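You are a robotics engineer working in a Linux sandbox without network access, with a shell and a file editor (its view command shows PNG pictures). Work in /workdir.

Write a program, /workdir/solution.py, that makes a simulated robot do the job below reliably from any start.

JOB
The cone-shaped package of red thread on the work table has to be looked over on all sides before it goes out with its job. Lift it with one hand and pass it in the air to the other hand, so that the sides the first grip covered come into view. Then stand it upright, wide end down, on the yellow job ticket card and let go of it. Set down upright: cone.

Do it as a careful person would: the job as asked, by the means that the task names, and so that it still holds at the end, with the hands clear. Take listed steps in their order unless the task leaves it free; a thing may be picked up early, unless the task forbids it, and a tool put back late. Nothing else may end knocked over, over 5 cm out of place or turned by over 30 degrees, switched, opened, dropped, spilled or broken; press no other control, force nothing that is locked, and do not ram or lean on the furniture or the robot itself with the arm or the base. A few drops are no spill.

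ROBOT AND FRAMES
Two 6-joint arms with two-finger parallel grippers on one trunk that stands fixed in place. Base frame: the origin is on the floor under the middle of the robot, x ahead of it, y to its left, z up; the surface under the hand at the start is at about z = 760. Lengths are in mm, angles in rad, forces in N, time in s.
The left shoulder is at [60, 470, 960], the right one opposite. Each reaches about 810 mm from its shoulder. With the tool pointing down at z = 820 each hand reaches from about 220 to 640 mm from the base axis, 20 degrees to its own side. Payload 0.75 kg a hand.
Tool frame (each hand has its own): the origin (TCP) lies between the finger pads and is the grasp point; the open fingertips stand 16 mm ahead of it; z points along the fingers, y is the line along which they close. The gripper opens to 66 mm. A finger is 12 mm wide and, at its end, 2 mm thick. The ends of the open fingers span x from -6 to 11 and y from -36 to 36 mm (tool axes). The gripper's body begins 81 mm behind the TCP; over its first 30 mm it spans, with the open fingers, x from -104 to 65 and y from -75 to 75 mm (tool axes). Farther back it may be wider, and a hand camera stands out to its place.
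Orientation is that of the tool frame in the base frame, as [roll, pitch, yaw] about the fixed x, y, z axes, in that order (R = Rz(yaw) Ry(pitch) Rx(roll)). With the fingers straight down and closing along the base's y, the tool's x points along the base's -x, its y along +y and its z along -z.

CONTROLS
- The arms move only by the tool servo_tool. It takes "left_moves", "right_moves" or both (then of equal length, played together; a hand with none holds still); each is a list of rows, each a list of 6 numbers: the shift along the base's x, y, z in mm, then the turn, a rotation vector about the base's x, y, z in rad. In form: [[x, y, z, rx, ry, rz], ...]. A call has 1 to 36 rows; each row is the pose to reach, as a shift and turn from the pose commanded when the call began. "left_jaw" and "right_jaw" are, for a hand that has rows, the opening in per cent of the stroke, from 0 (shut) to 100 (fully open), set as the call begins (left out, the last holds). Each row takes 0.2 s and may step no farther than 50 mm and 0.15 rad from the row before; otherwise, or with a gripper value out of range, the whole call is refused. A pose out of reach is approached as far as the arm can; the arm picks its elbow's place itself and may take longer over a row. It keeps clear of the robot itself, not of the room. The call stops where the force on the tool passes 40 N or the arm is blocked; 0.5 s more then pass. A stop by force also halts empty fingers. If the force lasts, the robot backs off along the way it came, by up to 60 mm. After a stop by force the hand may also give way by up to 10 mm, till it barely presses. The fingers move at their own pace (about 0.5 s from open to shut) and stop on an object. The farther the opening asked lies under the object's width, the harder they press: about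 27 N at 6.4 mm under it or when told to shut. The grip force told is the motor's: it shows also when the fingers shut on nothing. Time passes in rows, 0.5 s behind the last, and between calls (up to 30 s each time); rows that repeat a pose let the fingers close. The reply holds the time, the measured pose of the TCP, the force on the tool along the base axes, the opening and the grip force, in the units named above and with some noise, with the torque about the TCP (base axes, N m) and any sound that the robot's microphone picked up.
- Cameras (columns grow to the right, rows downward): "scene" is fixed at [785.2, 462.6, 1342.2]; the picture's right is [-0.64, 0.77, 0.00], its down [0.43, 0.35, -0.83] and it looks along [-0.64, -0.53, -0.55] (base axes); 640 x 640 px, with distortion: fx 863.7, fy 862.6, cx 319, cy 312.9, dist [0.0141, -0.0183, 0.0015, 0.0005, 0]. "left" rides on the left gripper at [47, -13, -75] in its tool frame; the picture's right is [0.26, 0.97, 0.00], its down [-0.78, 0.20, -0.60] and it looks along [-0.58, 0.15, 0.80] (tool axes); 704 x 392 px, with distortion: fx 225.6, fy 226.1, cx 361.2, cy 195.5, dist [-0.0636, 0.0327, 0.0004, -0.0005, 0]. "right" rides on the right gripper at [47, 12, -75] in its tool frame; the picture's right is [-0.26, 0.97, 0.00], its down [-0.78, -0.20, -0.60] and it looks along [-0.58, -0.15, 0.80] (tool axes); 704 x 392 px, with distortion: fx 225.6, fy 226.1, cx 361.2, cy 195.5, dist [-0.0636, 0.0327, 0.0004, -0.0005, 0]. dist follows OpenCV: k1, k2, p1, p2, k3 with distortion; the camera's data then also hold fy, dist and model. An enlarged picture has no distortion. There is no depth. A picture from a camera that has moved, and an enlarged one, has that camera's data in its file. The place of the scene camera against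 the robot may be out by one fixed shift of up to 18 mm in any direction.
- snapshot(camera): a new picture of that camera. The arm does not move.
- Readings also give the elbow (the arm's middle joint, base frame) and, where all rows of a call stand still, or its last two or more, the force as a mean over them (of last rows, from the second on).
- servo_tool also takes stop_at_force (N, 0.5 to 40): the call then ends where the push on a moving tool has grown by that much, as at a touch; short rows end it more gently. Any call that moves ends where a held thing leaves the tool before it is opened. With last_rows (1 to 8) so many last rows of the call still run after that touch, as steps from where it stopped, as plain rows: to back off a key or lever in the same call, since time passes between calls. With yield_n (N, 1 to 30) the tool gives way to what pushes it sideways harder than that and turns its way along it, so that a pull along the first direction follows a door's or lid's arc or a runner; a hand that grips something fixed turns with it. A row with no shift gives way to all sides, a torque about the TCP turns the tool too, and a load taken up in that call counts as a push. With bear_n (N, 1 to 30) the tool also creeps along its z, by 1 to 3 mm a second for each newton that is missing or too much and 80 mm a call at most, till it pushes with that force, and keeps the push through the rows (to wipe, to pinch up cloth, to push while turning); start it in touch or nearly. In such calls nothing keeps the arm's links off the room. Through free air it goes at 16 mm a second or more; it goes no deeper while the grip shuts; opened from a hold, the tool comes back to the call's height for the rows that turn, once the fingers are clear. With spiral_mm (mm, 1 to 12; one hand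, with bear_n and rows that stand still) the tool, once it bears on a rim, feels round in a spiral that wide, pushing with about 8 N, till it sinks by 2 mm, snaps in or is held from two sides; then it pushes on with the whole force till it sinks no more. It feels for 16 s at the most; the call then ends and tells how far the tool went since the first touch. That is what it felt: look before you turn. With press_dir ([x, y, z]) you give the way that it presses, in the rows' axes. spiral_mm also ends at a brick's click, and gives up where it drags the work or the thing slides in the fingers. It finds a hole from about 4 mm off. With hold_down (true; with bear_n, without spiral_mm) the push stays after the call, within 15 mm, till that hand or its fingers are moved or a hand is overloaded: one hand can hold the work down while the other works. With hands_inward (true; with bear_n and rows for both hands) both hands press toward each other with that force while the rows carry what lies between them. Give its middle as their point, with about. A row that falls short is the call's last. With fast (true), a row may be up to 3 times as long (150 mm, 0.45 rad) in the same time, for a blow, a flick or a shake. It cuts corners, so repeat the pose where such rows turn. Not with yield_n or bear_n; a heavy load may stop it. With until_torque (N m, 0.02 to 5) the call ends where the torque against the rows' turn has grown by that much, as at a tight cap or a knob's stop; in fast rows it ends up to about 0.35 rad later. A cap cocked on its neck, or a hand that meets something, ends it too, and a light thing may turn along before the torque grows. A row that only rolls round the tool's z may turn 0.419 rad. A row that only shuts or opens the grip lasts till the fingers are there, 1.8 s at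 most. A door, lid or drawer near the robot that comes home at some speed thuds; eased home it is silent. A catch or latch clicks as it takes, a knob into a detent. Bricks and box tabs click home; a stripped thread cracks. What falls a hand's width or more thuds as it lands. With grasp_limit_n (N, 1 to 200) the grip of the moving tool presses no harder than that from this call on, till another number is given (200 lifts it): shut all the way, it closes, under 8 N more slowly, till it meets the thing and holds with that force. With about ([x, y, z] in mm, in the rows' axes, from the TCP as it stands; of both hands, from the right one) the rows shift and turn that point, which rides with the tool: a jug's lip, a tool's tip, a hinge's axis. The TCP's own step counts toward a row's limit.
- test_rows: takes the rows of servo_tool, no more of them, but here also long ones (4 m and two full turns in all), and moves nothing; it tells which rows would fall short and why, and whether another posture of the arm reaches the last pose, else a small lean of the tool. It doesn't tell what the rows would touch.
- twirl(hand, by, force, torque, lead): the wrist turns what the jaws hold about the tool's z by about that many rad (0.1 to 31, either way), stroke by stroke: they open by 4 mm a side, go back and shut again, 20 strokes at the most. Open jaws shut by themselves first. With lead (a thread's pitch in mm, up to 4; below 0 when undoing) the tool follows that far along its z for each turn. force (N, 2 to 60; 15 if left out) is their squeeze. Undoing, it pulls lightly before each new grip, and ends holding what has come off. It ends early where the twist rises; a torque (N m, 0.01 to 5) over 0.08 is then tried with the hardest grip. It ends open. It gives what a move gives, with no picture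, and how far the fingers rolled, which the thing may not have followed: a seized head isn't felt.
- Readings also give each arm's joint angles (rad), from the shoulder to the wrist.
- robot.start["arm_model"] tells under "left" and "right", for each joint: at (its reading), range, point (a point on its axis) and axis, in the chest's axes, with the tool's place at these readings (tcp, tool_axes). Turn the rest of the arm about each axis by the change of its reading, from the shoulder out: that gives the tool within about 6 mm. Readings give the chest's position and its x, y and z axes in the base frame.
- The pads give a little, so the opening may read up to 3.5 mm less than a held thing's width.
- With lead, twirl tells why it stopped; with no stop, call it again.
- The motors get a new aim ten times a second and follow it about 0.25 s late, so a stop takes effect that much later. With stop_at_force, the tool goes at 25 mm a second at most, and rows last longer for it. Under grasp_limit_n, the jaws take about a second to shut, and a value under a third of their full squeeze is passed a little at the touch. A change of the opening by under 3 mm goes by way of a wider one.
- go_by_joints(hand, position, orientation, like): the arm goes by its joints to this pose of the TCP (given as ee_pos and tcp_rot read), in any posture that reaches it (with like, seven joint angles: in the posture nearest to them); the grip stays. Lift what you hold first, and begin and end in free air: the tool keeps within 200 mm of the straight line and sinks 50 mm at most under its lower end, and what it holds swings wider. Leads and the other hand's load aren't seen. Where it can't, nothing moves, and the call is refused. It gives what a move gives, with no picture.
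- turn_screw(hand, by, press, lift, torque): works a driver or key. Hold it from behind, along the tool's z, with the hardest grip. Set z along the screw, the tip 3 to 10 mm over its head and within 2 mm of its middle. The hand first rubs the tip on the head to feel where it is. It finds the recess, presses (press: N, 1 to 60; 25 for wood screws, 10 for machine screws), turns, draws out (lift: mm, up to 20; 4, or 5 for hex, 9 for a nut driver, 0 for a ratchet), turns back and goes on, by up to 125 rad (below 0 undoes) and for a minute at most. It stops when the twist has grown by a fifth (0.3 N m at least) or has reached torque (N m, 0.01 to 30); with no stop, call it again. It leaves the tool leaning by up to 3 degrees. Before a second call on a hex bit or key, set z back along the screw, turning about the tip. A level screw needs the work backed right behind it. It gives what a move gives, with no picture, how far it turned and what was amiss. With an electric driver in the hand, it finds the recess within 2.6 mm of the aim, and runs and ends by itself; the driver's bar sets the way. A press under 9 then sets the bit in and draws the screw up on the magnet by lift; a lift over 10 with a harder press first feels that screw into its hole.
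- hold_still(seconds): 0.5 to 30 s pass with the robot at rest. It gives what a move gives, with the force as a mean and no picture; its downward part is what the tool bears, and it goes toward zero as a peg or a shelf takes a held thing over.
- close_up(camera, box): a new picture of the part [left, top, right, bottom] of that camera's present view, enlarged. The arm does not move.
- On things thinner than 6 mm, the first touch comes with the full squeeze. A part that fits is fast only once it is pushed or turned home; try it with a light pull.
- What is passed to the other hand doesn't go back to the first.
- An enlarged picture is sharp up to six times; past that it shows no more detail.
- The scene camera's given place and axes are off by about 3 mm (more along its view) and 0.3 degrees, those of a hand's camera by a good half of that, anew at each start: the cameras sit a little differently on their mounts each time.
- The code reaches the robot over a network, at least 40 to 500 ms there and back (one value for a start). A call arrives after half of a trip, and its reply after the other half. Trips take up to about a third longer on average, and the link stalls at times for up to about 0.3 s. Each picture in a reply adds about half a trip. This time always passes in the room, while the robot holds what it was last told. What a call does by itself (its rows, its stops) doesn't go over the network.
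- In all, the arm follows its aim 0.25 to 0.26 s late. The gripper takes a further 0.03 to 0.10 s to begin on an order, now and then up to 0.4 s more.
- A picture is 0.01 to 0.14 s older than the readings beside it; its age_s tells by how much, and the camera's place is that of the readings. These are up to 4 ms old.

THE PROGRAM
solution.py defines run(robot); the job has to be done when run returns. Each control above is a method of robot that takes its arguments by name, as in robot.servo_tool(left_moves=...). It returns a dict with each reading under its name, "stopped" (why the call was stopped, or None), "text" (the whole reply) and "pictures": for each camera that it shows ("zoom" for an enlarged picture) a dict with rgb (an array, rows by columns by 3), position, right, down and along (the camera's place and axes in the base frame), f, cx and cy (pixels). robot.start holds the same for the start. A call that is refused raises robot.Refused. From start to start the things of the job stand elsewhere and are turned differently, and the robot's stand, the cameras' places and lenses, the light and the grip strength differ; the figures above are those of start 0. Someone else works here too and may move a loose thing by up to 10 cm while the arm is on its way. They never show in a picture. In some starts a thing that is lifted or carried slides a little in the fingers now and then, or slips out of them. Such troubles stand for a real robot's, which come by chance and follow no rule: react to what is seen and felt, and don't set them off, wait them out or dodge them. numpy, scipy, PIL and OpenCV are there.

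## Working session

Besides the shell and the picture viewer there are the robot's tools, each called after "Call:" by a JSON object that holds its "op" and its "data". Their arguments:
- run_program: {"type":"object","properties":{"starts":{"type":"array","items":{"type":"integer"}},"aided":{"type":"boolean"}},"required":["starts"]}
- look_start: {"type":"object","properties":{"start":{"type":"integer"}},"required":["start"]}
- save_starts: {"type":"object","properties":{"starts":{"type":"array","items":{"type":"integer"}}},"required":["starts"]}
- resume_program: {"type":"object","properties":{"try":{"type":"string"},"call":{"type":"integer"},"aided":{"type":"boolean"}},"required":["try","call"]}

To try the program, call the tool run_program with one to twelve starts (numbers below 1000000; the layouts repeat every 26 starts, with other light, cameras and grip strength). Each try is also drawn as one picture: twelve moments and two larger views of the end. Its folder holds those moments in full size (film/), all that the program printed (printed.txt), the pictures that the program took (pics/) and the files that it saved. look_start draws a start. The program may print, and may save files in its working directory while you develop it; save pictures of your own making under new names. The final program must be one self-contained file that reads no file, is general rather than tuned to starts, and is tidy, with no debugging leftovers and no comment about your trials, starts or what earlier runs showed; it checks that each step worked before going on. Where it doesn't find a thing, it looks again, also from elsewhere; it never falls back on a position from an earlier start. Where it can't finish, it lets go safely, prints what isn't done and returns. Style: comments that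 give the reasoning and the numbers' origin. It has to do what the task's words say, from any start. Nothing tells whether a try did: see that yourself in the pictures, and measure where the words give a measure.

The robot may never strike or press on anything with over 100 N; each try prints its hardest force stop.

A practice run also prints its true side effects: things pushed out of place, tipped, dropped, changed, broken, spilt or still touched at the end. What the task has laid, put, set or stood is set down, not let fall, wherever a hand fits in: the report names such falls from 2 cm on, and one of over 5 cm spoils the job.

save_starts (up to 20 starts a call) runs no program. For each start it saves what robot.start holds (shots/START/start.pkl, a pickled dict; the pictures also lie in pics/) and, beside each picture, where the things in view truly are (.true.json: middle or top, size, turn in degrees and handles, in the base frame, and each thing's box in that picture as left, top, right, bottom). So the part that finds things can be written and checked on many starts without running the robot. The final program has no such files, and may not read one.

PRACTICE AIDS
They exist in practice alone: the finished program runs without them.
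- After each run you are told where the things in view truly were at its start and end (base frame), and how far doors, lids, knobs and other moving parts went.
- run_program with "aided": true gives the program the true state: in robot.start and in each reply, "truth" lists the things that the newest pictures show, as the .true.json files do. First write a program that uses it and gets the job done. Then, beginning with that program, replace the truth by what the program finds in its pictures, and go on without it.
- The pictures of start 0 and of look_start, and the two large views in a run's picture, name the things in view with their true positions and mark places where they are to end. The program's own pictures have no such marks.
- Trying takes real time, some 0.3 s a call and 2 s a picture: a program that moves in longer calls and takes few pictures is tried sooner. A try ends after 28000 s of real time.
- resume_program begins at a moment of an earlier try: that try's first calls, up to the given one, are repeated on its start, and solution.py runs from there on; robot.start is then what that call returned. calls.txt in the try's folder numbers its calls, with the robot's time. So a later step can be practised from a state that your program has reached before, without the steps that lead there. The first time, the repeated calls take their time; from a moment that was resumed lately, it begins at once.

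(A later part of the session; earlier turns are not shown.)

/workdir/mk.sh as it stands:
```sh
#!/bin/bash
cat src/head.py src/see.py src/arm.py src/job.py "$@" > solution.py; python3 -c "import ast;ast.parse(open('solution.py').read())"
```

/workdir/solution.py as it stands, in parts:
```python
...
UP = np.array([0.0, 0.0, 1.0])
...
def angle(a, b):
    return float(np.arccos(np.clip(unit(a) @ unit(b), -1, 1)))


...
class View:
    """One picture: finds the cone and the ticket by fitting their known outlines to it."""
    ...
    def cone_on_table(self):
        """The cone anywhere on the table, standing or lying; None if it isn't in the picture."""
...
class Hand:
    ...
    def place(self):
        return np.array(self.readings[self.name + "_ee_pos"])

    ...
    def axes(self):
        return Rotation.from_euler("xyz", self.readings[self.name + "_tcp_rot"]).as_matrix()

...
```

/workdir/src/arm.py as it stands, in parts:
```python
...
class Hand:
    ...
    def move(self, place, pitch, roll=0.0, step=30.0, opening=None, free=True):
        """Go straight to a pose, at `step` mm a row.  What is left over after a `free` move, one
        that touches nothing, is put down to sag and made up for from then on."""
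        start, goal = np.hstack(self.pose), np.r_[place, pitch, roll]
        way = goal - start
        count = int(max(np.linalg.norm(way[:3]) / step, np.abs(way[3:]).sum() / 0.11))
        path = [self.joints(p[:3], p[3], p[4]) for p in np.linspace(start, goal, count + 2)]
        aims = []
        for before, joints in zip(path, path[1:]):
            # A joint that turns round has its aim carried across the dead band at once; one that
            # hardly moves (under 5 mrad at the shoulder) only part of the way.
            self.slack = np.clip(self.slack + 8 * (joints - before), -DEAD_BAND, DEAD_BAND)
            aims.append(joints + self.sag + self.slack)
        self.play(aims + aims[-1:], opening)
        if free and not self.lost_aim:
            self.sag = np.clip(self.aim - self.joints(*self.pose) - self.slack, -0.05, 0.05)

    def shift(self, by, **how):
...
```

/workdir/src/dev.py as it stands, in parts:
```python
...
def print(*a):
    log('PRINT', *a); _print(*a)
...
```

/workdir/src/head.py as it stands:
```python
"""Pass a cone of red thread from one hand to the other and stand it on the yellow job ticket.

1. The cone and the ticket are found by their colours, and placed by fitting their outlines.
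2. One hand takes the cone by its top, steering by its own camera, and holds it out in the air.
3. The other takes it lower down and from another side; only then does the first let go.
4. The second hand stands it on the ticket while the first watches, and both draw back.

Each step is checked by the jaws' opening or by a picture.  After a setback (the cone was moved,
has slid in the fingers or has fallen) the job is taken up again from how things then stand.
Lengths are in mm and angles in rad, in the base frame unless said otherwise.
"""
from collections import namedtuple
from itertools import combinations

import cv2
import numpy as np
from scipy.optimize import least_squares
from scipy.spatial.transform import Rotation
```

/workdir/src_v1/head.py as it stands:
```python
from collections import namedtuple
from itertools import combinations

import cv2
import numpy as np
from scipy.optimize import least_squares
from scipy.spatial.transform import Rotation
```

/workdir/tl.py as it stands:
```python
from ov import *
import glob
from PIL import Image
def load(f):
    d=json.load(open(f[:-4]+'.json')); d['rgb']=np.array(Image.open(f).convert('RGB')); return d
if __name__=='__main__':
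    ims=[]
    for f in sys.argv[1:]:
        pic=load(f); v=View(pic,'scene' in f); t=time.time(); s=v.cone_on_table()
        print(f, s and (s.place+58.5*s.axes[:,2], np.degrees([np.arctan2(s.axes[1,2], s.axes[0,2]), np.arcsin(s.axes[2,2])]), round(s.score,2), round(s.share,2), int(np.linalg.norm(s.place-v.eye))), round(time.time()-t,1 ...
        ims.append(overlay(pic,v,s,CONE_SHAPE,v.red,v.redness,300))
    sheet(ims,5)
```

```bash
cd /workdir && python3 - <<'E'
s=open('src/arm.py').read()
s=s.replace("opening)\n\n\n    def ease","opening)\n\n    def ease")
s=s.rstrip('\n')+'\n\n\n'
open('src/arm.py','w').write(s)
E
./mk.sh && diff good_024.py solution.py; awk 'length>100' solution.py; grep -n -B3 '^# -----' solution.py | head -40
```

```text
110a111,114
>         # The cone's white foot and its shadow reach about half its radius beyond the red.
>         depth, distance = (cv2.distanceTransform(mask.astype(np.uint8), cv2.DIST_L2, 3)
>                            for mask in (self.red, ~self.red))
>         self.beside_cone = distance < depth.max() / 2
206a211
>         excused = self.in_front if shape is CONE_SHAPE else self.in_front | self.beside_cone
208c213
<         score = held / blob.sum() * held / max((cover & (blob | ~self.in_front)).sum(), 1)
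---
>         score = held / blob.sum() * held / max((cover & (blob | ~excused)).sum(), 1)
475d479
< 
478a483,484
> 
> 
17-from scipy.optimize import least_squares
18-from scipy.spatial.transform import Rotation
19-
20:# ----------------------------------------------------------------------------- the things
--
70-    return 200 < point[0] < 850 and abs(point[1]) < 900
71-
72-
73:# ----------------------------------------------------------------------------- seeing
--
273-    return max((f for f in fits if f.score > 0.8 and f.share > share),
274-               key=lambda f: f.score + 0.1 * f.share, default=None)
275-
276:# ----------------------------------------------------------------------------- moving
--
483-
484-
485-
486:# ----------------------------------------------------------------------------- the job
```

Call:
{"op": "run_program", "data": {"starts": [44,45,46,47,48,49,50,51,52,53,59,63]}}

```text
start 44: the program ran to its end; ended at 72 s after 55 calls; force stops 0; side effects: none; picture: runs/025_start44/film.png
truly, at the start (base frame, mm): cone of thread middle [419.0, 109.0, 818.0], turned -5.0 degrees; job ticket middle [513.0, -92.0, 760.0], turned -88.0 degrees; patch pocket pattern middle [645.0, 65.0, 760.0], turned 94.0 degrees
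truly, at the end (base frame, mm): cone of thread middle [513.0, -88.0, 819.0], turned -20.0 degrees; job ticket middle [514.0, -91.0, 760.0], turned -88.0 degrees; collar pattern middle [601.0, 290.0, 760.0], turned 91.0 degrees; patch pocket pattern middle [645.0, 65.0, 760.0], turned 94.0 degrees; placket pattern middle [675.0, 260.0, 760.0], turned 87.0 degrees
truly, parts that move: tare key slides from 0 (shut) to 2 (open) mm: -0 at the start, -0 to -0 on the way, -0 at the end
Done: the cone has changed hands in the air and stands on the ticket.

start 45: the program ran to its end; ended at 67 s after 55 calls; force stops 0; side effects: none; picture: runs/025_start45/film.png
truly, at the start (base frame, mm): cone of thread middle [466.0, 127.0, 818.0], turned 22.0 degrees; job ticket middle [550.0, -173.0, 760.0], turned 107.0 degrees; collar pattern middle [651.0, 190.0, 760.0], turned 91.0 degrees; patch pocket pattern middle [695.0, -35.0, 760.0], turned 94.0 degrees
truly, at the end (base frame, mm): cone of thread middle [549.0, -168.0, 819.0], turned -3.0 degrees; job ticket middle [550.0, -172.0, 760.0], turned 107.0 degrees; collar pattern middle [651.0, 190.0, 760.0], turned 91.0 degrees
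truly, parts that move: tare key slides from 0 (shut) to 2 (open) mm: -0 at the start, -0 to -0 on the way, -0 at the end; scale power key slides from 0 (shut) to 2 (open) mm: -0 at the start, -0 to -0 on the way, -0 at the end
Done: the cone has changed hands in the air and stands on the ticket.

start 46: the program ran to its end; ended at 91 s after 73 calls; force stops 0; side effects: none; picture: runs/025_start46/film.png
truly, at the start (base frame, mm): cone of thread middle [445.0, 98.0, 818.0], turned 31.0 degrees; job ticket middle [550.0, -14.0, 760.0], turned -172.0 degrees
truly, at the end (base frame, mm): cone of thread middle [551.0, -12.0, 819.0], turned 21.0 degrees; job ticket middle [551.0, -13.0, 760.0], turned -172.0 degrees; collar pattern middle [651.0, 240.0, 760.0], turned 91.0 degrees
truly, parts that move: tare key slides from 0 (shut) to 2 (open) mm: -0 at the start, -0 to -0 on the way, -0 at the end; scale power key slides from 0 (shut) to 2 (open) mm: -0 at the start, -0 to -0 on the way, -0 at the end
Setback: the cone has slipped out of the left hand.
Done: the cone has changed hands in the air and stands on the ticket.

start 47: the program ran to its end; ended at 75 s after 63 calls; force stops 0; side effects: none; picture: runs/025_start47/film.png
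truly, at the start (base frame, mm): cone of thread middle [440.0, 191.0, 818.0], turned 66.0 degrees; job ticket middle [478.0, -159.0, 760.0], turned 99.0 degrees; patch pocket pattern middle [645.0, 15.0, 760.0], turned 94.0 degrees; collar pattern middle [601.0, 240.0, 760.0], turned 91.0 degrees
truly, at the end (base frame, mm): cone of thread middle [480.0, -158.0, 819.0], turned 23.0 degrees; job ticket middle [479.0, -158.0, 760.0], turned 99.0 degrees; collar pattern middle [601.0, 240.0, 760.0], turned 91.0 degrees; placket pattern middle [675.0, 210.0, 760.0], turned 87.0 degrees
truly, parts that move: tare key slides from 0 (shut) to 2 (open) mm: -0 at the start, -0 to -0 on the way, -0 at the end; scale power key slides from 0 (shut) to 2 (open) mm: -0 at the start, -0 to -0 on the way, -0 at the end
Setback: the cone isn't where it was.
Done: the cone has changed hands in the air and stands on the ticket.

start 48: the program ran to its end; ended at 74 s after 55 calls; force stops 0; side effects: none; picture: runs/025_start48/film.png
truly, at the start (base frame, mm): cone of thread middle [430.0, 37.0, 818.0], turned -54.0 degrees; job ticket middle [567.0, -156.0, 760.0], turned -174.0 degrees; collar pattern middle [601.0, 190.0, 760.0], turned 91.0 degrees; patch pocket pattern middle [645.0, -35.0, 760.0], turned 94.0 degrees; placket pattern middle [675.0, 160.0, 760.0], turned 87.0 degrees; pattern weight middle [610.0, 365.0, 780.0], turned 170.0 degrees
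truly, at the end (base frame, mm): cone of thread middle [565.0, -154.0, 819.0], turned -70.0 degrees; job ticket middle [567.0, -156.0, 760.0], turned -174.0 degrees; collar pattern middle [601.0, 190.0, 760.0], turned 91.0 degrees; pattern weight middle [610.0, 365.0, 780.0], turned 170.0 degrees; placket pattern middle [675.0, 160.0, 760.0], turned 87.0 degrees
truly, parts that move: tare key slides from 0 (shut) to 2 (open) mm: -0 at the start, -0 to -0 on the way, -0 at the end; scale power key slides from 0 (shut) to 2 (open) mm: -0 at the start, -0 to -0 on the way, -0 at the end
Done: the cone has changed hands in the air and stands on the ticket.

start 49: the program ran to its end; ended at 128 s after 112 calls; force stops 0; side effects: none; picture: runs/025_start49/film.png
truly, at the start (base frame, mm): cone of thread middle [412.0, 145.0, 818.0], turned -121.0 degrees; job ticket middle [450.0, 7.0, 760.0], turned 151.0 degrees; patch pocket pattern middle [645.0, 15.0, 760.0], turned 94.0 degrees; collar pattern middle [601.0, 240.0, 760.0], turned 91.0 degrees
truly, at the end (base frame, mm): cone of thread middle [449.0, 11.0, 819.0], turned -128.0 degrees; job ticket middle [451.0, 8.0, 760.0], turned 151.0 degrees; collar pattern middle [601.0, 240.0, 760.0], turned 91.0 degrees; pattern weight middle [610.0, 415.0, 780.0], turned 170.0 degrees; placket pattern middle [675.0, 210.0, 760.0], turned 87.0 degrees
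truly, parts that move: tare key slides from 0 (shut) to 2 (open) mm: -0 at the start, -0 to -0 on the way, -0 at the end; scale power key slides from 0 (shut) to 2 (open) mm: -0 at the start, -0 to -0 on the way, -0 at the end
Setback: the cone has slipped out of the left hand.
Setback: the cone has slipped out of the left hand.
Setback: the cone has slipped out of the left hand.
Done: the cone has changed hands in the air and stands on the ticket.

start 50: the program ran to its end; ended at 70 s after 54 calls; force stops 0; side effects: none; picture: runs/025_start50/film.png
truly, at the start (base frame, mm): cone of thread middle [429.0, 191.0, 818.0], turned -82.0 degrees; job ticket middle [421.0, -169.0, 760.0], turned -88.0 degrees; collar pattern middle [601.0, 240.0, 760.0], turned 91.0 degrees; placket pattern middle [675.0, 210.0, 760.0], turned 87.0 degrees; pattern weight middle [610.0, 415.0, 780.0], turned 170.0 degrees; patch pocket pattern middle [645.0, 15.0, 760.0], turned 94.0 degrees
truly, at the end (base frame, mm): cone of thread middle [423.0, -166.0, 819.0], turned -104.0 degrees; job ticket middle [424.0, -168.0, 760.0], turned -88.0 degrees; collar pattern middle [601.0, 240.0, 760.0], turned 91.0 degrees; pattern weight middle [610.0, 415.0, 780.0], turned 170.0 degrees
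truly, parts that move: tare key slides from 0 (shut) to 2 (open) mm: -0 at the start, -0 to -0 on the way, -0 at the end
Done: the cone has changed hands in the air and stands on the ticket.

start 51: the program ran to its end; ended at 66 s after 58 calls; force stops 0; side effects: none; picture: runs/025_start51/film.png
truly, at the start (base frame, mm): cone of thread middle [452.0, 99.0, 818.0], turned 18.0 degrees; job ticket middle [435.0, -95.0, 760.0], turned -106.0 degrees; collar pattern middle [651.0, 90.0, 760.0], turned 91.0 degrees; patch pocket pattern middle [695.0, -135.0, 760.0], turned 94.0 degrees
truly, at the end (base frame, mm): cone of thread middle [437.0, -90.0, 819.0], turned 10.0 degrees; job ticket middle [436.0, -94.0, 760.0], turned -106.0 degrees; pattern weight middle [660.0, 265.0, 780.0], turned 170.0 degrees; collar pattern middle [651.0, 90.0, 760.0], turned 91.0 degrees; pattern weight middle [655.0, 350.0, 780.0], turned -150.0 degrees
truly, parts that move: tare key slides from 0 (shut) to 2 (open) mm: -0 at the start, -0 to -0 on the way, -0 at the end; scale power key slides from 0 (shut) to 2 (open) mm: -0 at the start, -0 to -0 on the way, -0 at the end
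Done: the cone has changed hands in the air and stands on the ticket.

start 52: the program ran to its end; ended at 70 s after 65 calls; force stops 0; side effects: none; picture: runs/025_start52/film.png
truly, at the start (base frame, mm): cone of thread middle [456.0, 152.0, 818.0], turned -16.0 degrees; job ticket middle [408.0, 27.0, 760.0], turned -167.0 degrees; collar pattern middle [651.0, 290.0, 760.0], turned 91.0 degrees
truly, at the end (base frame, mm): cone of thread middle [406.0, 29.0, 819.0], turned -21.0 degrees; job ticket middle [408.0, 27.0, 760.0], turned -167.0 degrees; collar pattern middle [651.0, 290.0, 760.0], turned 91.0 degrees
truly, parts that move: tare key slides from 0 (shut) to 2 (open) mm: -0 at the start, -0 to -0 on the way, -0 at the end; scale power key slides from 0 (shut) to 2 (open) mm: -0 at the start, -0 to -0 on the way, -0 at the end
Setback: the cone isn't where it was.
Done: the cone has changed hands in the air and stands on the ticket.

start 53: the program ran to its end; ended at 92 s after 76 calls; force stops 0; side effects: none; picture: runs/025_start53/film.png
truly, at the start (base frame, mm): cone of thread middle [518.0, 41.0, 818.0], turned -123.0 degrees; job ticket middle [473.0, -114.0, 760.0], turned -133.0 degrees; pencil middle [620.0, 658.0, 845.0], turned 90.0 degrees; pen pot middle [620.0, 635.0, 809.0], turned 90.0 degrees; cuff pattern middle [635.0, 820.0, 764.0], turned 99.0 degrees; pattern weight middle [605.0, 500.0, 780.0], turned -150.0 degrees; patch pocket pattern middle [645.0, 15.0, 760.0], turned 94.0 degrees; pattern weight middle [610.0, 415.0, 780.0], turned 170.0 degrees; electric pencil sharpener middle [749.0, 635.0, 807.0], turned 90.0 degrees
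truly, at the end (base frame, mm): cone of thread middle [473.0, -111.0, 819.0], turned -149.0 degrees; job ticket middle [474.0, -113.0, 760.0], turned -133.0 degrees; collar pattern middle [601.0, 240.0, 760.0], turned 91.0 degrees; pattern weight middle [610.0, 415.0, 780.0], turned 170.0 degrees; placket pattern middle [675.0, 210.0, 760.0], turned 87.0 degrees
truly, parts that move: tare key slides from 0 (shut) to 2 (open) mm: -0 at the start, -0 to -0 on the way, -0 at the end; scale power key slides from 0 (shut) to 2 (open) mm: -0 at the start, -0 to -0 on the way, -0 at the end
Setback: the cone isn't where it was.
Setback: the cone has slipped out of the left hand.
Done: the cone has changed hands in the air and stands on the ticket.

start 59: the program ran to its end; ended at 87 s after 57 calls; force stops 0; side effects: none; picture: runs/025_start59/film.png
truly, at the start (base frame, mm): cone of thread middle [586.0, 176.0, 818.0], turned 70.0 degrees; job ticket middle [508.0, -184.0, 760.0], turned 122.0 degrees; pencil middle [670.0, 607.0, 845.0], turned 90.0 degrees; pen pot middle [670.0, 585.0, 809.0], turned 90.0 degrees; cuff pattern middle [685.0, 770.0, 764.0], turned 99.0 degrees
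truly, at the end (base frame, mm): cone of thread middle [508.0, -181.0, 819.0], turned 35.0 degrees; job ticket middle [509.0, -183.0, 760.0], turned 122.0 degrees; collar pattern middle [651.0, 190.0, 760.0], turned 91.0 degrees
truly, parts that move: tare key slides from 0 (shut) to 2 (open) mm: -0 at the start, -0 to -0 on the way, -0 at the end; scale power key slides from 0 (shut) to 2 (open) mm: -0 at the start, -0 to -0 on the way, -0 at the end
Done: the cone has changed hands in the air and stands on the ticket.

start 63: the program ran to its end; ended at 82 s after 66 calls; force stops 0; side effects: none; picture: runs/025_start63/film.png
truly, at the start (base frame, mm): cone of thread middle [398.0, 73.0, 818.0], turned 107.0 degrees; job ticket middle [492.0, -287.0, 760.0], turned -93.0 degrees; collar pattern middle [601.0, 140.0, 760.0], turned 91.0 degrees; placket pattern middle [675.0, 110.0, 760.0], turned 87.0 degrees; pattern weight middle [610.0, 315.0, 780.0], turned 170.0 degrees; patch pocket pattern middle [645.0, -85.0, 760.0], turned 94.0 degrees
truly, at the end (base frame, mm): cone of thread middle [493.0, -286.0, 819.0], turned 83.0 degrees; job ticket middle [493.0, -286.0, 760.0], turned -93.0 degrees; collar pattern middle [601.0, 140.0, 760.0], turned 91.0 degrees; pattern weight middle [610.0, 315.0, 780.0], turned 170.0 degrees; pattern weight middle [605.0, 400.0, 780.0], turned -150.0 degrees; patch pocket pattern middle [645.0, -85.0, 760.0], turned 94.0 degrees
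truly, parts that move: tare key slides from 0 (shut) to 2 (open) mm: -0 at the start, -0 to -0 on the way, -0 at the end; scale power key slides from 0 (shut) to 2 (open) mm: -0 at the start, -0 to -0 on the way, -0 at the end
Setback: the cone isn't where it was.
Done: the cone has changed hands in the air and stands on the ticket.
```

View /workdir/runs/025_start49/film.png

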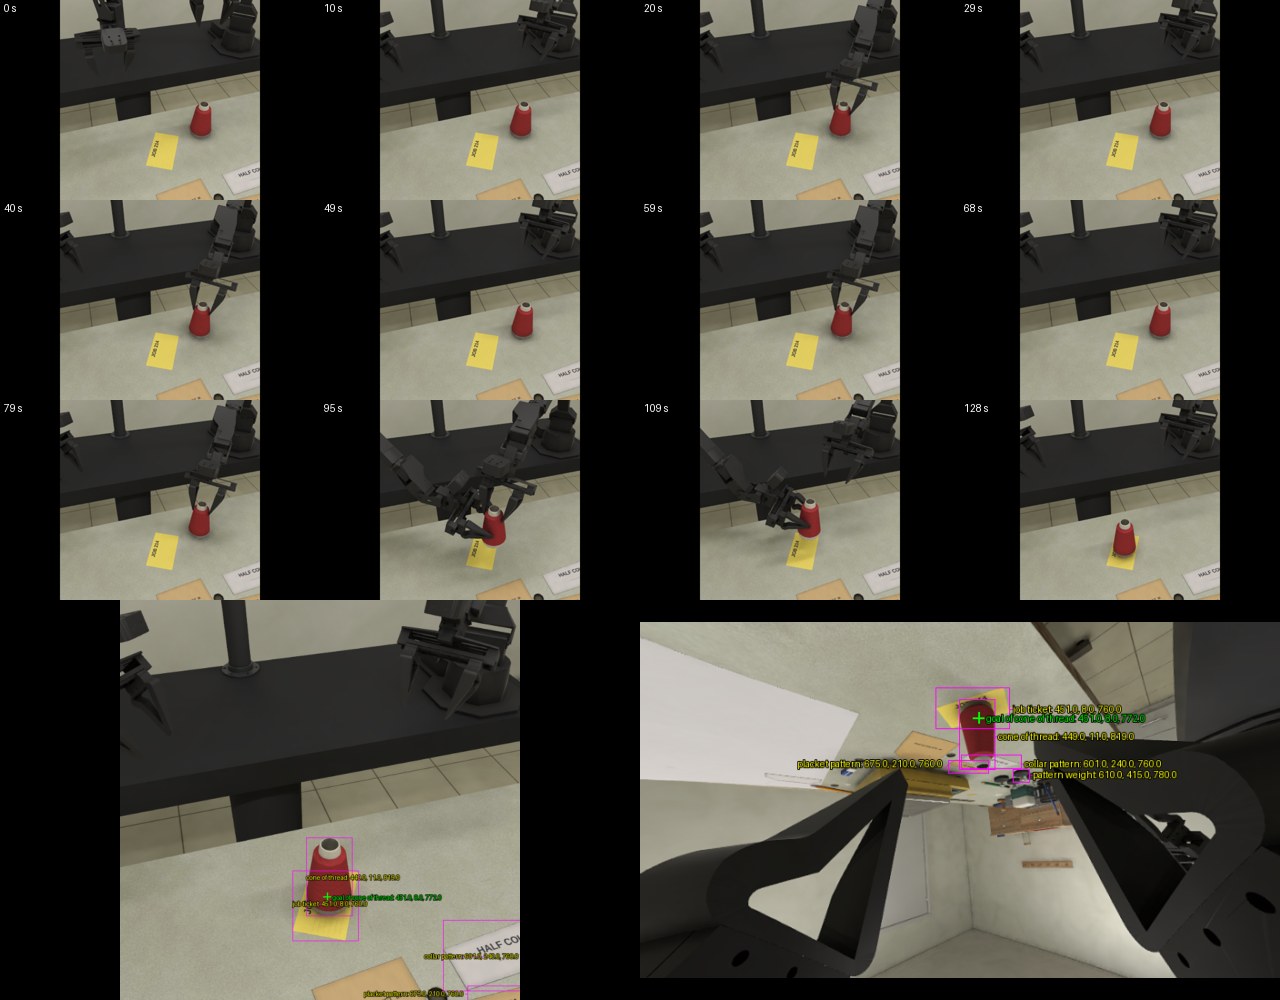

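View /workdir/runs/025_start48/film.png

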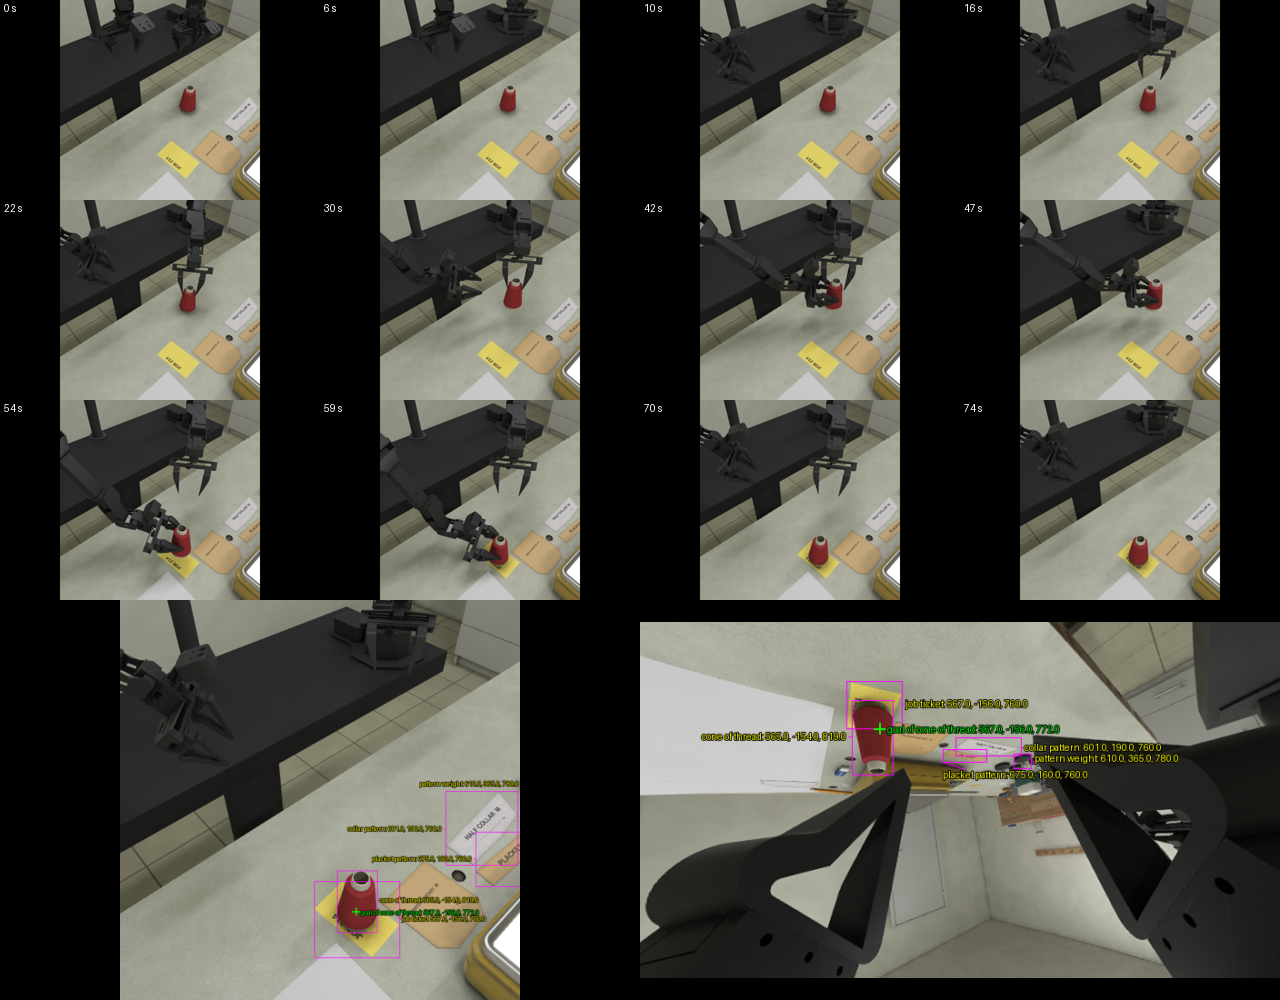

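```bash
cd /workdir && cat > tmv.py <<'E'
from tl import *
for d in sys.argv[1:]:
    o=[]
    for f in sorted(glob.glob(d+'/pics/*_scene.png')):
        s=View(load(f),True).cone_on_table()
        o.append(f.split('/')[-1][:3]+':'+(str(s.place[:2].round().astype(int))+f'{np.degrees(angle(s.axes[:,2],UP)):.0f}' if s else '-'))
    print(d,' '.join(o))
E
python3 tmv.py runs/025_start{46,47,49,52,53,63}
python3 - <<'E'
for n in 'head','see','arm':
    s=open(f'/workdir/src/{n}.py').read().rstrip('\n')+('\n\n' if n=='head' else '\n\n\n')
    open(f'/workdir/src/{n}.py','w').write(s)
for n in 'see','arm','job':
    s=open(f'/workdir/src/{n}.py').read().lstrip('\n')
    open(f'/workdir/src/{n}.py','w').write(s)
E
./mk.sh; grep -n -B3 '^# -----' solution.py; python3 -m pyflakes solution.py 2>&1 | head; python3 -m pycodestyle --max-line-length=100 solution.py 2>&1 | head; grep -n -i -E 'start [0-9]|trial|earlier run|debug|open\(|truth' solution.py
```

```text
runs/025_start46 000:[422  95]0 006:[422  95]0 007:[422  95]0 027:[421 105]0 028:[421 105]0
runs/025_start47 000:[427 189]0 006:[427 188]0 007:[427 189]0 015:[494 199]0 016:[494 199]0
runs/025_start49 000:[404 157]0 006:[404 157]0 007:[404 157]0 027:[406 155]0 028:[406 155]0 048:[408 160]0 049:[408 160]0 069:[406 154]0 070:[406 154]0
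runs/025_start52 000:[442 147]0 006:[441 147]0 007:[441 147]0 017:[500 112]0 018:[500 113]0
runs/025_start53 000:[518  43]0 008:[518  43]0 009:[518  43]0 017:[468 108]0 018:[468 109]0 036:[470 101]0 037:[470 102]0
runs/025_start63 000:- 006:[400  84]0 007:[400  85]0 017:[453  36]0 018:[453  36]0
17-from scipy.optimize import least_squares
18-from scipy.spatial.transform import Rotation
19-
20:# ----------------------------------------------------------------------------- the things
--
70-    return 200 < point[0] < 850 and abs(point[1]) < 900
71-
72-
73:# ----------------------------------------------------------------------------- seeing
--
274-               key=lambda f: f.score + 0.1 * f.share, default=None)
275-
276-
277:# ----------------------------------------------------------------------------- moving
--
483-        self.jaws(self.width + 11)
484-
485-
486:# ----------------------------------------------------------------------------- the job
python3.13: No module named pyflakes
python3.13: No module named pycodestyle
```

Call:
{"op": "run_program", "data": {"starts": [54,55,56,57,58,60,61,62,64,65,66,67]}}

```text
start 54: the program ran to its end; ended at 71 s after 56 calls; force stops 0; side effects: none; picture: runs/026_start54/film.png
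truly, at the start (base frame, mm): cone of thread middle [534.0, 157.0, 818.0], turned -32.0 degrees; job ticket middle [501.0, -37.0, 760.0], turned -38.0 degrees; collar pattern middle [601.0, 290.0, 760.0], turned 91.0 degrees; placket pattern middle [675.0, 260.0, 760.0], turned 87.0 degrees; pattern weight middle [610.0, 465.0, 780.0], turned 170.0 degrees
truly, at the end (base frame, mm): cone of thread middle [500.0, -33.0, 819.0], turned -49.0 degrees; job ticket middle [501.0, -36.0, 760.0], turned -38.0 degrees; collar pattern middle [601.0, 290.0, 760.0], turned 91.0 degrees; patch pocket pattern middle [645.0, 65.0, 760.0], turned 94.0 degrees; placket pattern middle [675.0, 260.0, 760.0], turned 87.0 degrees
truly, parts that move: tare key slides from 0 (shut) to 2 (open) mm: -0 at the start, -0 to -0 on the way, -0 at the end; scale power key slides from 0 (shut) to 2 (open) mm: -0 at the start, -0 to -0 on the way, -0 at the end
Done: the cone has changed hands in the air and stands on the ticket.

start 55: the program ran to its end; ended at 62 s after 53 calls; force stops 0; side effects: none; picture: runs/026_start55/film.png
truly, at the start (base frame, mm): cone of thread middle [391.0, 136.0, 818.0], turned 117.0 degrees; job ticket middle [454.0, -46.0, 760.0], turned 46.0 degrees; collar pattern middle [601.0, 340.0, 760.0], turned 91.0 degrees; patch pocket pattern middle [645.0, 115.0, 760.0], turned 94.0 degrees; placket pattern middle [675.0, 310.0, 760.0], turned 87.0 degrees
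truly, at the end (base frame, mm): cone of thread middle [456.0, -42.0, 819.0], turned 114.0 degrees; job ticket middle [456.0, -45.0, 760.0], turned 46.0 degrees; collar pattern middle [601.0, 340.0, 760.0], turned 91.0 degrees; patch pocket pattern middle [645.0, 115.0, 760.0], turned 94.0 degrees
truly, parts that move: tare key slides from 0 (shut) to 2 (open) mm: -0 at the start, -0 to -0 on the way, -0 at the end
Done: the cone has changed hands in the air and stands on the ticket.

start 56: the program ran to its end; ended at 67 s after 56 calls; force stops 0; side effects: none; picture: runs/026_start56/film.png
truly, at the start (base frame, mm): cone of thread middle [380.0, 152.0, 818.0], turned 162.0 degrees; job ticket middle [447.0, -87.0, 760.0], turned -56.0 degrees; patch pocket pattern middle [645.0, 115.0, 760.0], turned 94.0 degrees
truly, at the end (base frame, mm): cone of thread middle [448.0, -83.0, 819.0], turned 152.0 degrees; job ticket middle [449.0, -85.0, 760.0], turned -56.0 degrees; collar pattern middle [601.0, 340.0, 760.0], turned 91.0 degrees; patch pocket pattern middle [645.0, 115.0, 760.0], turned 94.0 degrees
truly, parts that move: tare key slides from 0 (shut) to 2 (open) mm: -0 at the start, -0 to -0 on the way, -0 at the end
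Done: the cone has changed hands in the air and stands on the ticket.

start 57: the program ran to its end; ended at 92 s after 59 calls; force stops 0; side effects: none; picture: runs/026_start57/film.png
truly, at the start (base frame, mm): cone of thread middle [390.0, 151.0, 818.0], turned 174.0 degrees; job ticket middle [505.0, -40.0, 760.0], turned -162.0 degrees; collar pattern middle [601.0, 290.0, 760.0], turned 91.0 degrees; placket pattern middle [675.0, 260.0, 760.0], turned 87.0 degrees; pattern weight middle [610.0, 465.0, 780.0], turned 170.0 degrees; patch pocket pattern middle [645.0, 65.0, 760.0], turned 94.0 degrees; pattern weight middle [695.0, 450.0, 780.0], turned 90.0 degrees; tare key middle [788.0, 270.0, 815.0], slid to -0.0 (shut 0.0, open 2.0); pattern weight middle [605.0, 550.0, 780.0], turned -150.0 degrees
truly, at the end (base frame, mm): cone of thread middle [507.0, -39.0, 819.0], turned 165.0 degrees; job ticket middle [507.0, -40.0, 760.0], turned -162.0 degrees; collar pattern middle [601.0, 290.0, 760.0], turned 91.0 degrees; patch pocket pattern middle [645.0, 65.0, 760.0], turned 94.0 degrees; placket pattern middle [675.0, 260.0, 760.0], turned 87.0 degrees
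truly, parts that move: tare key slides from 0 (shut) to 2 (open) mm: -0 at the start, -0 to -0 on the way, -0 at the end
Done: the cone has changed hands in the air and stands on the ticket.

start 58: the program ran to its end; ended at 92 s after 71 calls; force stops 0; side effects: none; picture: runs/026_start58/film.png
truly, at the start (base frame, mm): cone of thread middle [415.0, 68.0, 818.0], turned 34.0 degrees; job ticket middle [446.0, -45.0, 760.0], turned 179.0 degrees; collar pattern middle [601.0, 190.0, 760.0], turned 91.0 degrees
truly, at the end (base frame, mm): cone of thread middle [446.0, -43.0, 819.0], turned 34.0 degrees; job ticket middle [447.0, -44.0, 760.0], turned 179.0 degrees; collar pattern middle [601.0, 190.0, 760.0], turned 91.0 degrees; pattern weight middle [610.0, 365.0, 780.0], turned 170.0 degrees; placket pattern middle [675.0, 160.0, 760.0], turned 87.0 degrees; pattern weight middle [605.0, 450.0, 780.0], turned -150.0 degrees
truly, parts that move: tare key slides from 0 (shut) to 2 (open) mm: -0 at the start, -0 to -0 on the way, -0 at the end; scale power key slides from 0 (shut) to 2 (open) mm: -0 at the start, -0 to -0 on the way, -0 at the end
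Setback: the cone has slipped out of the left hand.
Done: the cone has changed hands in the air and stands on the ticket.

start 60: the program ran to its end; ended at 72 s after 53 calls; force stops 0; side effects: none; picture: runs/026_start60/film.png
truly, at the start (base frame, mm): cone of thread middle [454.0, 140.0, 818.0], turned 102.0 degrees; job ticket middle [423.0, -96.0, 760.0], turned 19.0 degrees; patch pocket pattern middle [645.0, 65.0, 760.0], turned 94.0 degrees; collar pattern middle [601.0, 290.0, 760.0], turned 91.0 degrees
truly, at the end (base frame, mm): cone of thread middle [423.0, -92.0, 819.0], turned 91.0 degrees; job ticket middle [424.0, -94.0, 760.0], turned 19.0 degrees; collar pattern middle [601.0, 290.0, 760.0], turned 91.0 degrees; patch pocket pattern middle [645.0, 65.0, 760.0], turned 94.0 degrees; placket pattern middle [675.0, 260.0, 760.0], turned 87.0 degrees
truly, parts that move: tare key slides from 0 (shut) to 2 (open) mm: -0 at the start, -0 to -0 on the way, -0 at the end; scale power key slides from 0 (shut) to 2 (open) mm: -0 at the start, -0 to -0 on the way, -0 at the end
Done: the cone has changed hands in the air and stands on the ticket.

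start 61: the program ran to its end; ended at 65 s after 54 calls; force stops 0; side effects: none; picture: runs/026_start61/film.png
truly, at the start (base frame, mm): cone of thread middle [403.0, 112.0, 818.0], turned -120.0 degrees; job ticket middle [518.0, -32.0, 761.0], turned -168.0 degrees; collar pattern middle [601.0, 240.0, 760.0], turned 91.0 degrees; placket pattern middle [675.0, 210.0, 760.0], turned 87.0 degrees; patch pocket pattern middle [645.0, 15.0, 760.0], turned 94.0 degrees; pattern weight middle [610.0, 415.0, 780.0], turned 170.0 degrees; tare key middle [788.0, 219.0, 815.0], slid to -0.0 (shut 0.0, open 2.0); pattern weight middle [695.0, 400.0, 780.0], turned 90.0 degrees
truly, at the end (base frame, mm): cone of thread middle [519.0, -29.0, 819.0], turned -126.0 degrees; job ticket middle [520.0, -31.0, 760.0], turned -168.0 degrees; collar pattern middle [601.0, 240.0, 760.0], turned 91.0 degrees; pattern weight middle [610.0, 415.0, 780.0], turned 170.0 degrees; placket pattern middle [675.0, 210.0, 760.0], turned 87.0 degrees
truly, parts that move: tare key slides from 0 (shut) to 2 (open) mm: -0 at the start, -0 to -0 on the way, -0 at the end; scale power key slides from 0 (shut) to 2 (open) mm: -0 at the start, -0 to -0 on the way, -0 at the end
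Done: the cone has changed hands in the air and stands on the ticket.

start 62: the program ran to its end; ended at 68 s after 53 calls; force stops 0; side effects: none; picture: runs/026_start62/film.png
truly, at the start (base frame, mm): cone of thread middle [464.0, 107.0, 818.0], turned -1.0 degrees; job ticket middle [548.0, -15.0, 760.0], turned -97.0 degrees; collar pattern middle [651.0, 240.0, 760.0], turned 91.0 degrees; pattern weight middle [660.0, 415.0, 780.0], turned 170.0 degrees; placket pattern middle [725.0, 210.0, 760.0], turned 87.0 degrees; patch pocket pattern middle [695.0, 15.0, 760.0], turned 94.0 degrees
truly, at the end (base frame, mm): cone of thread middle [549.0, -13.0, 819.0], turned -14.0 degrees; job ticket middle [549.0, -15.0, 760.0], turned -97.0 degrees; collar pattern middle [651.0, 240.0, 760.0], turned 91.0 degrees
truly, parts that move: tare key slides from 0 (shut) to 2 (open) mm: -0 at the start, -0 to -0 on the way, -0 at the end; scale power key slides from 0 (shut) to 2 (open) mm: -0 at the start, -0 to -0 on the way, -0 at the end
Done: the cone has changed hands in the air and stands on the ticket.

start 64: the program ran to its end; ended at 67 s after 53 calls; force stops 0; side effects: none; picture: runs/026_start64/film.png
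truly, at the start (base frame, mm): cone of thread middle [484.0, 163.0, 818.0], turned 92.0 degrees; job ticket middle [375.0, -130.0, 760.0], turned 100.0 degrees; collar pattern middle [601.0, 140.0, 760.0], turned 91.0 degrees; pattern weight middle [610.0, 315.0, 780.0], turned 170.0 degrees; placket pattern middle [675.0, 110.0, 760.0], turned 87.0 degrees; patch pocket pattern middle [645.0, -85.0, 760.0], turned 94.0 degrees
truly, at the end (base frame, mm): cone of thread middle [377.0, -127.0, 819.0], turned 77.0 degrees; job ticket middle [376.0, -129.0, 760.0], turned 100.0 degrees; collar pattern middle [601.0, 140.0, 760.0], turned 91.0 degrees; pattern weight middle [610.0, 315.0, 780.0], turned 170.0 degrees; pattern weight middle [605.0, 400.0, 780.0], turned -150.0 degrees; patch pocket pattern middle [645.0, -85.0, 760.0], turned 94.0 degrees
truly, parts that move: tare key slides from 0 (shut) to 2 (open) mm: -0 at the start, -0 to -0 on the way, -0 at the end; scale power key slides from 0 (shut) to 2 (open) mm: -0 at the start, -0 to -0 on the way, -0 at the end
Done: the cone has changed hands in the air and stands on the ticket.

start 65: the program ran to its end; ended at 135 s after 97 calls; force stops 0; side effects: none; picture: runs/026_start65/film.png
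truly, at the start (base frame, mm): cone of thread middle [495.0, 160.0, 818.0], turned 112.0 degrees; job ticket middle [460.0, -116.0, 760.0], turned -117.0 degrees; collar pattern middle [601.0, 240.0, 760.0], turned 91.0 degrees; placket pattern middle [675.0, 210.0, 760.0], turned 87.0 degrees; patch pocket pattern middle [645.0, 15.0, 760.0], turned 94.0 degrees; pattern weight middle [610.0, 415.0, 780.0], turned 170.0 degrees; tare key middle [788.0, 220.0, 815.0], slid to -0.0 (shut 0.0, open 2.0); pattern weight middle [695.0, 400.0, 780.0], turned 90.0 degrees
truly, at the end (base frame, mm): cone of thread middle [461.0, -114.0, 819.0], turned 103.0 degrees; job ticket middle [462.0, -116.0, 760.0], turned -117.0 degrees; collar pattern middle [601.0, 240.0, 760.0], turned 91.0 degrees; pattern weight middle [610.0, 415.0, 780.0], turned 170.0 degrees; placket pattern middle [675.0, 210.0, 760.0], turned 87.0 degrees
truly, parts that move: tare key slides from 0 (shut) to 2 (open) mm: -0 at the start, -0 to -0 on the way, -0 at the end; scale power key slides from 0 (shut) to 2 (open) mm: -0 at the start, -0 to -0 on the way, -0 at the end
Setback: the cone isn't where it was.
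Setback: the cone has slipped out of the left hand.
Setback: the cone has slipped out of the left hand.
Done: the cone has changed hands in the air and stands on the ticket.

start 66: the program ran to its end; ended at 98 s after 86 calls; force stops 0; side effects: none; picture: runs/026_start66/film.png
truly, at the start (base frame, mm): cone of thread middle [447.0, 102.0, 818.0], turned -113.0 degrees; job ticket middle [475.0, -92.0, 760.0], turned -85.0 degrees; collar pattern middle [651.0, 290.0, 760.0], turned 91.0 degrees; patch pocket pattern middle [695.0, 65.0, 760.0], turned 94.0 degrees; placket pattern middle [725.0, 260.0, 760.0], turned 87.0 degrees
truly, at the end (base frame, mm): cone of thread middle [476.0, -90.0, 819.0], turned -82.0 degrees; job ticket middle [475.0, -92.0, 760.0], turned -85.0 degrees; collar pattern middle [651.0, 290.0, 760.0], turned 91.0 degrees
Setback: the cone isn't where it was.
Setback: the cone has slipped out of the left hand.
Done: the cone has changed hands in the air and stands on the ticket.

start 67: the program ran to its end; ended at 102 s after 63 calls; force stops 0; side effects: none; picture: runs/026_start67/film.png
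truly, at the start (base frame, mm): cone of thread middle [446.0, 189.0, 818.0], turned -146.0 degrees; job ticket middle [503.0, -18.0, 760.0], turned 119.0 degrees; pattern weight middle [610.0, 415.0, 780.0], turned 170.0 degrees; collar pattern middle [601.0, 240.0, 760.0], turned 91.0 degrees; pattern weight middle [605.0, 500.0, 780.0], turned -150.0 degrees; pattern weight middle [695.0, 400.0, 780.0], turned 90.0 degrees; placket pattern middle [675.0, 210.0, 760.0], turned 87.0 degrees; pattern weight middle [690.0, 480.0, 780.0], turned 130.0 degrees; patch pocket pattern middle [645.0, 15.0, 760.0], turned 94.0 degrees; pencil middle [620.0, 657.0, 845.0], turned 90.0 degrees; pen pot middle [620.0, 635.0, 809.0], turned 90.0 degrees; tare key middle [788.0, 219.0, 815.0], slid to -0.0 (shut 0.0, open 2.0); spare pencil middle [765.0, 450.0, 765.0], turned 93.0 degrees; scale power key middle [849.0, 219.0, 815.0], slid to -0.0 (shut 0.0, open 2.0)
truly, at the end (base frame, mm): cone of thread middle [505.0, -17.0, 819.0], turned -178.0 degrees; job ticket middle [505.0, -17.0, 760.0], turned 119.0 degrees; collar pattern middle [601.0, 240.0, 760.0], turned 91.0 degrees
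truly, parts that move: tare key slides from 0 (shut) to 2 (open) mm: -0 at the start, -0 to -0 on the way, -0 at the end; scale power key slides from 0 (shut) to 2 (open) mm: -0 at the start, -0 to -0 on the way, -0 at the end
Setback: the cone isn't where it was.
Done: the cone has changed hands in the air and stands on the ticket.
```

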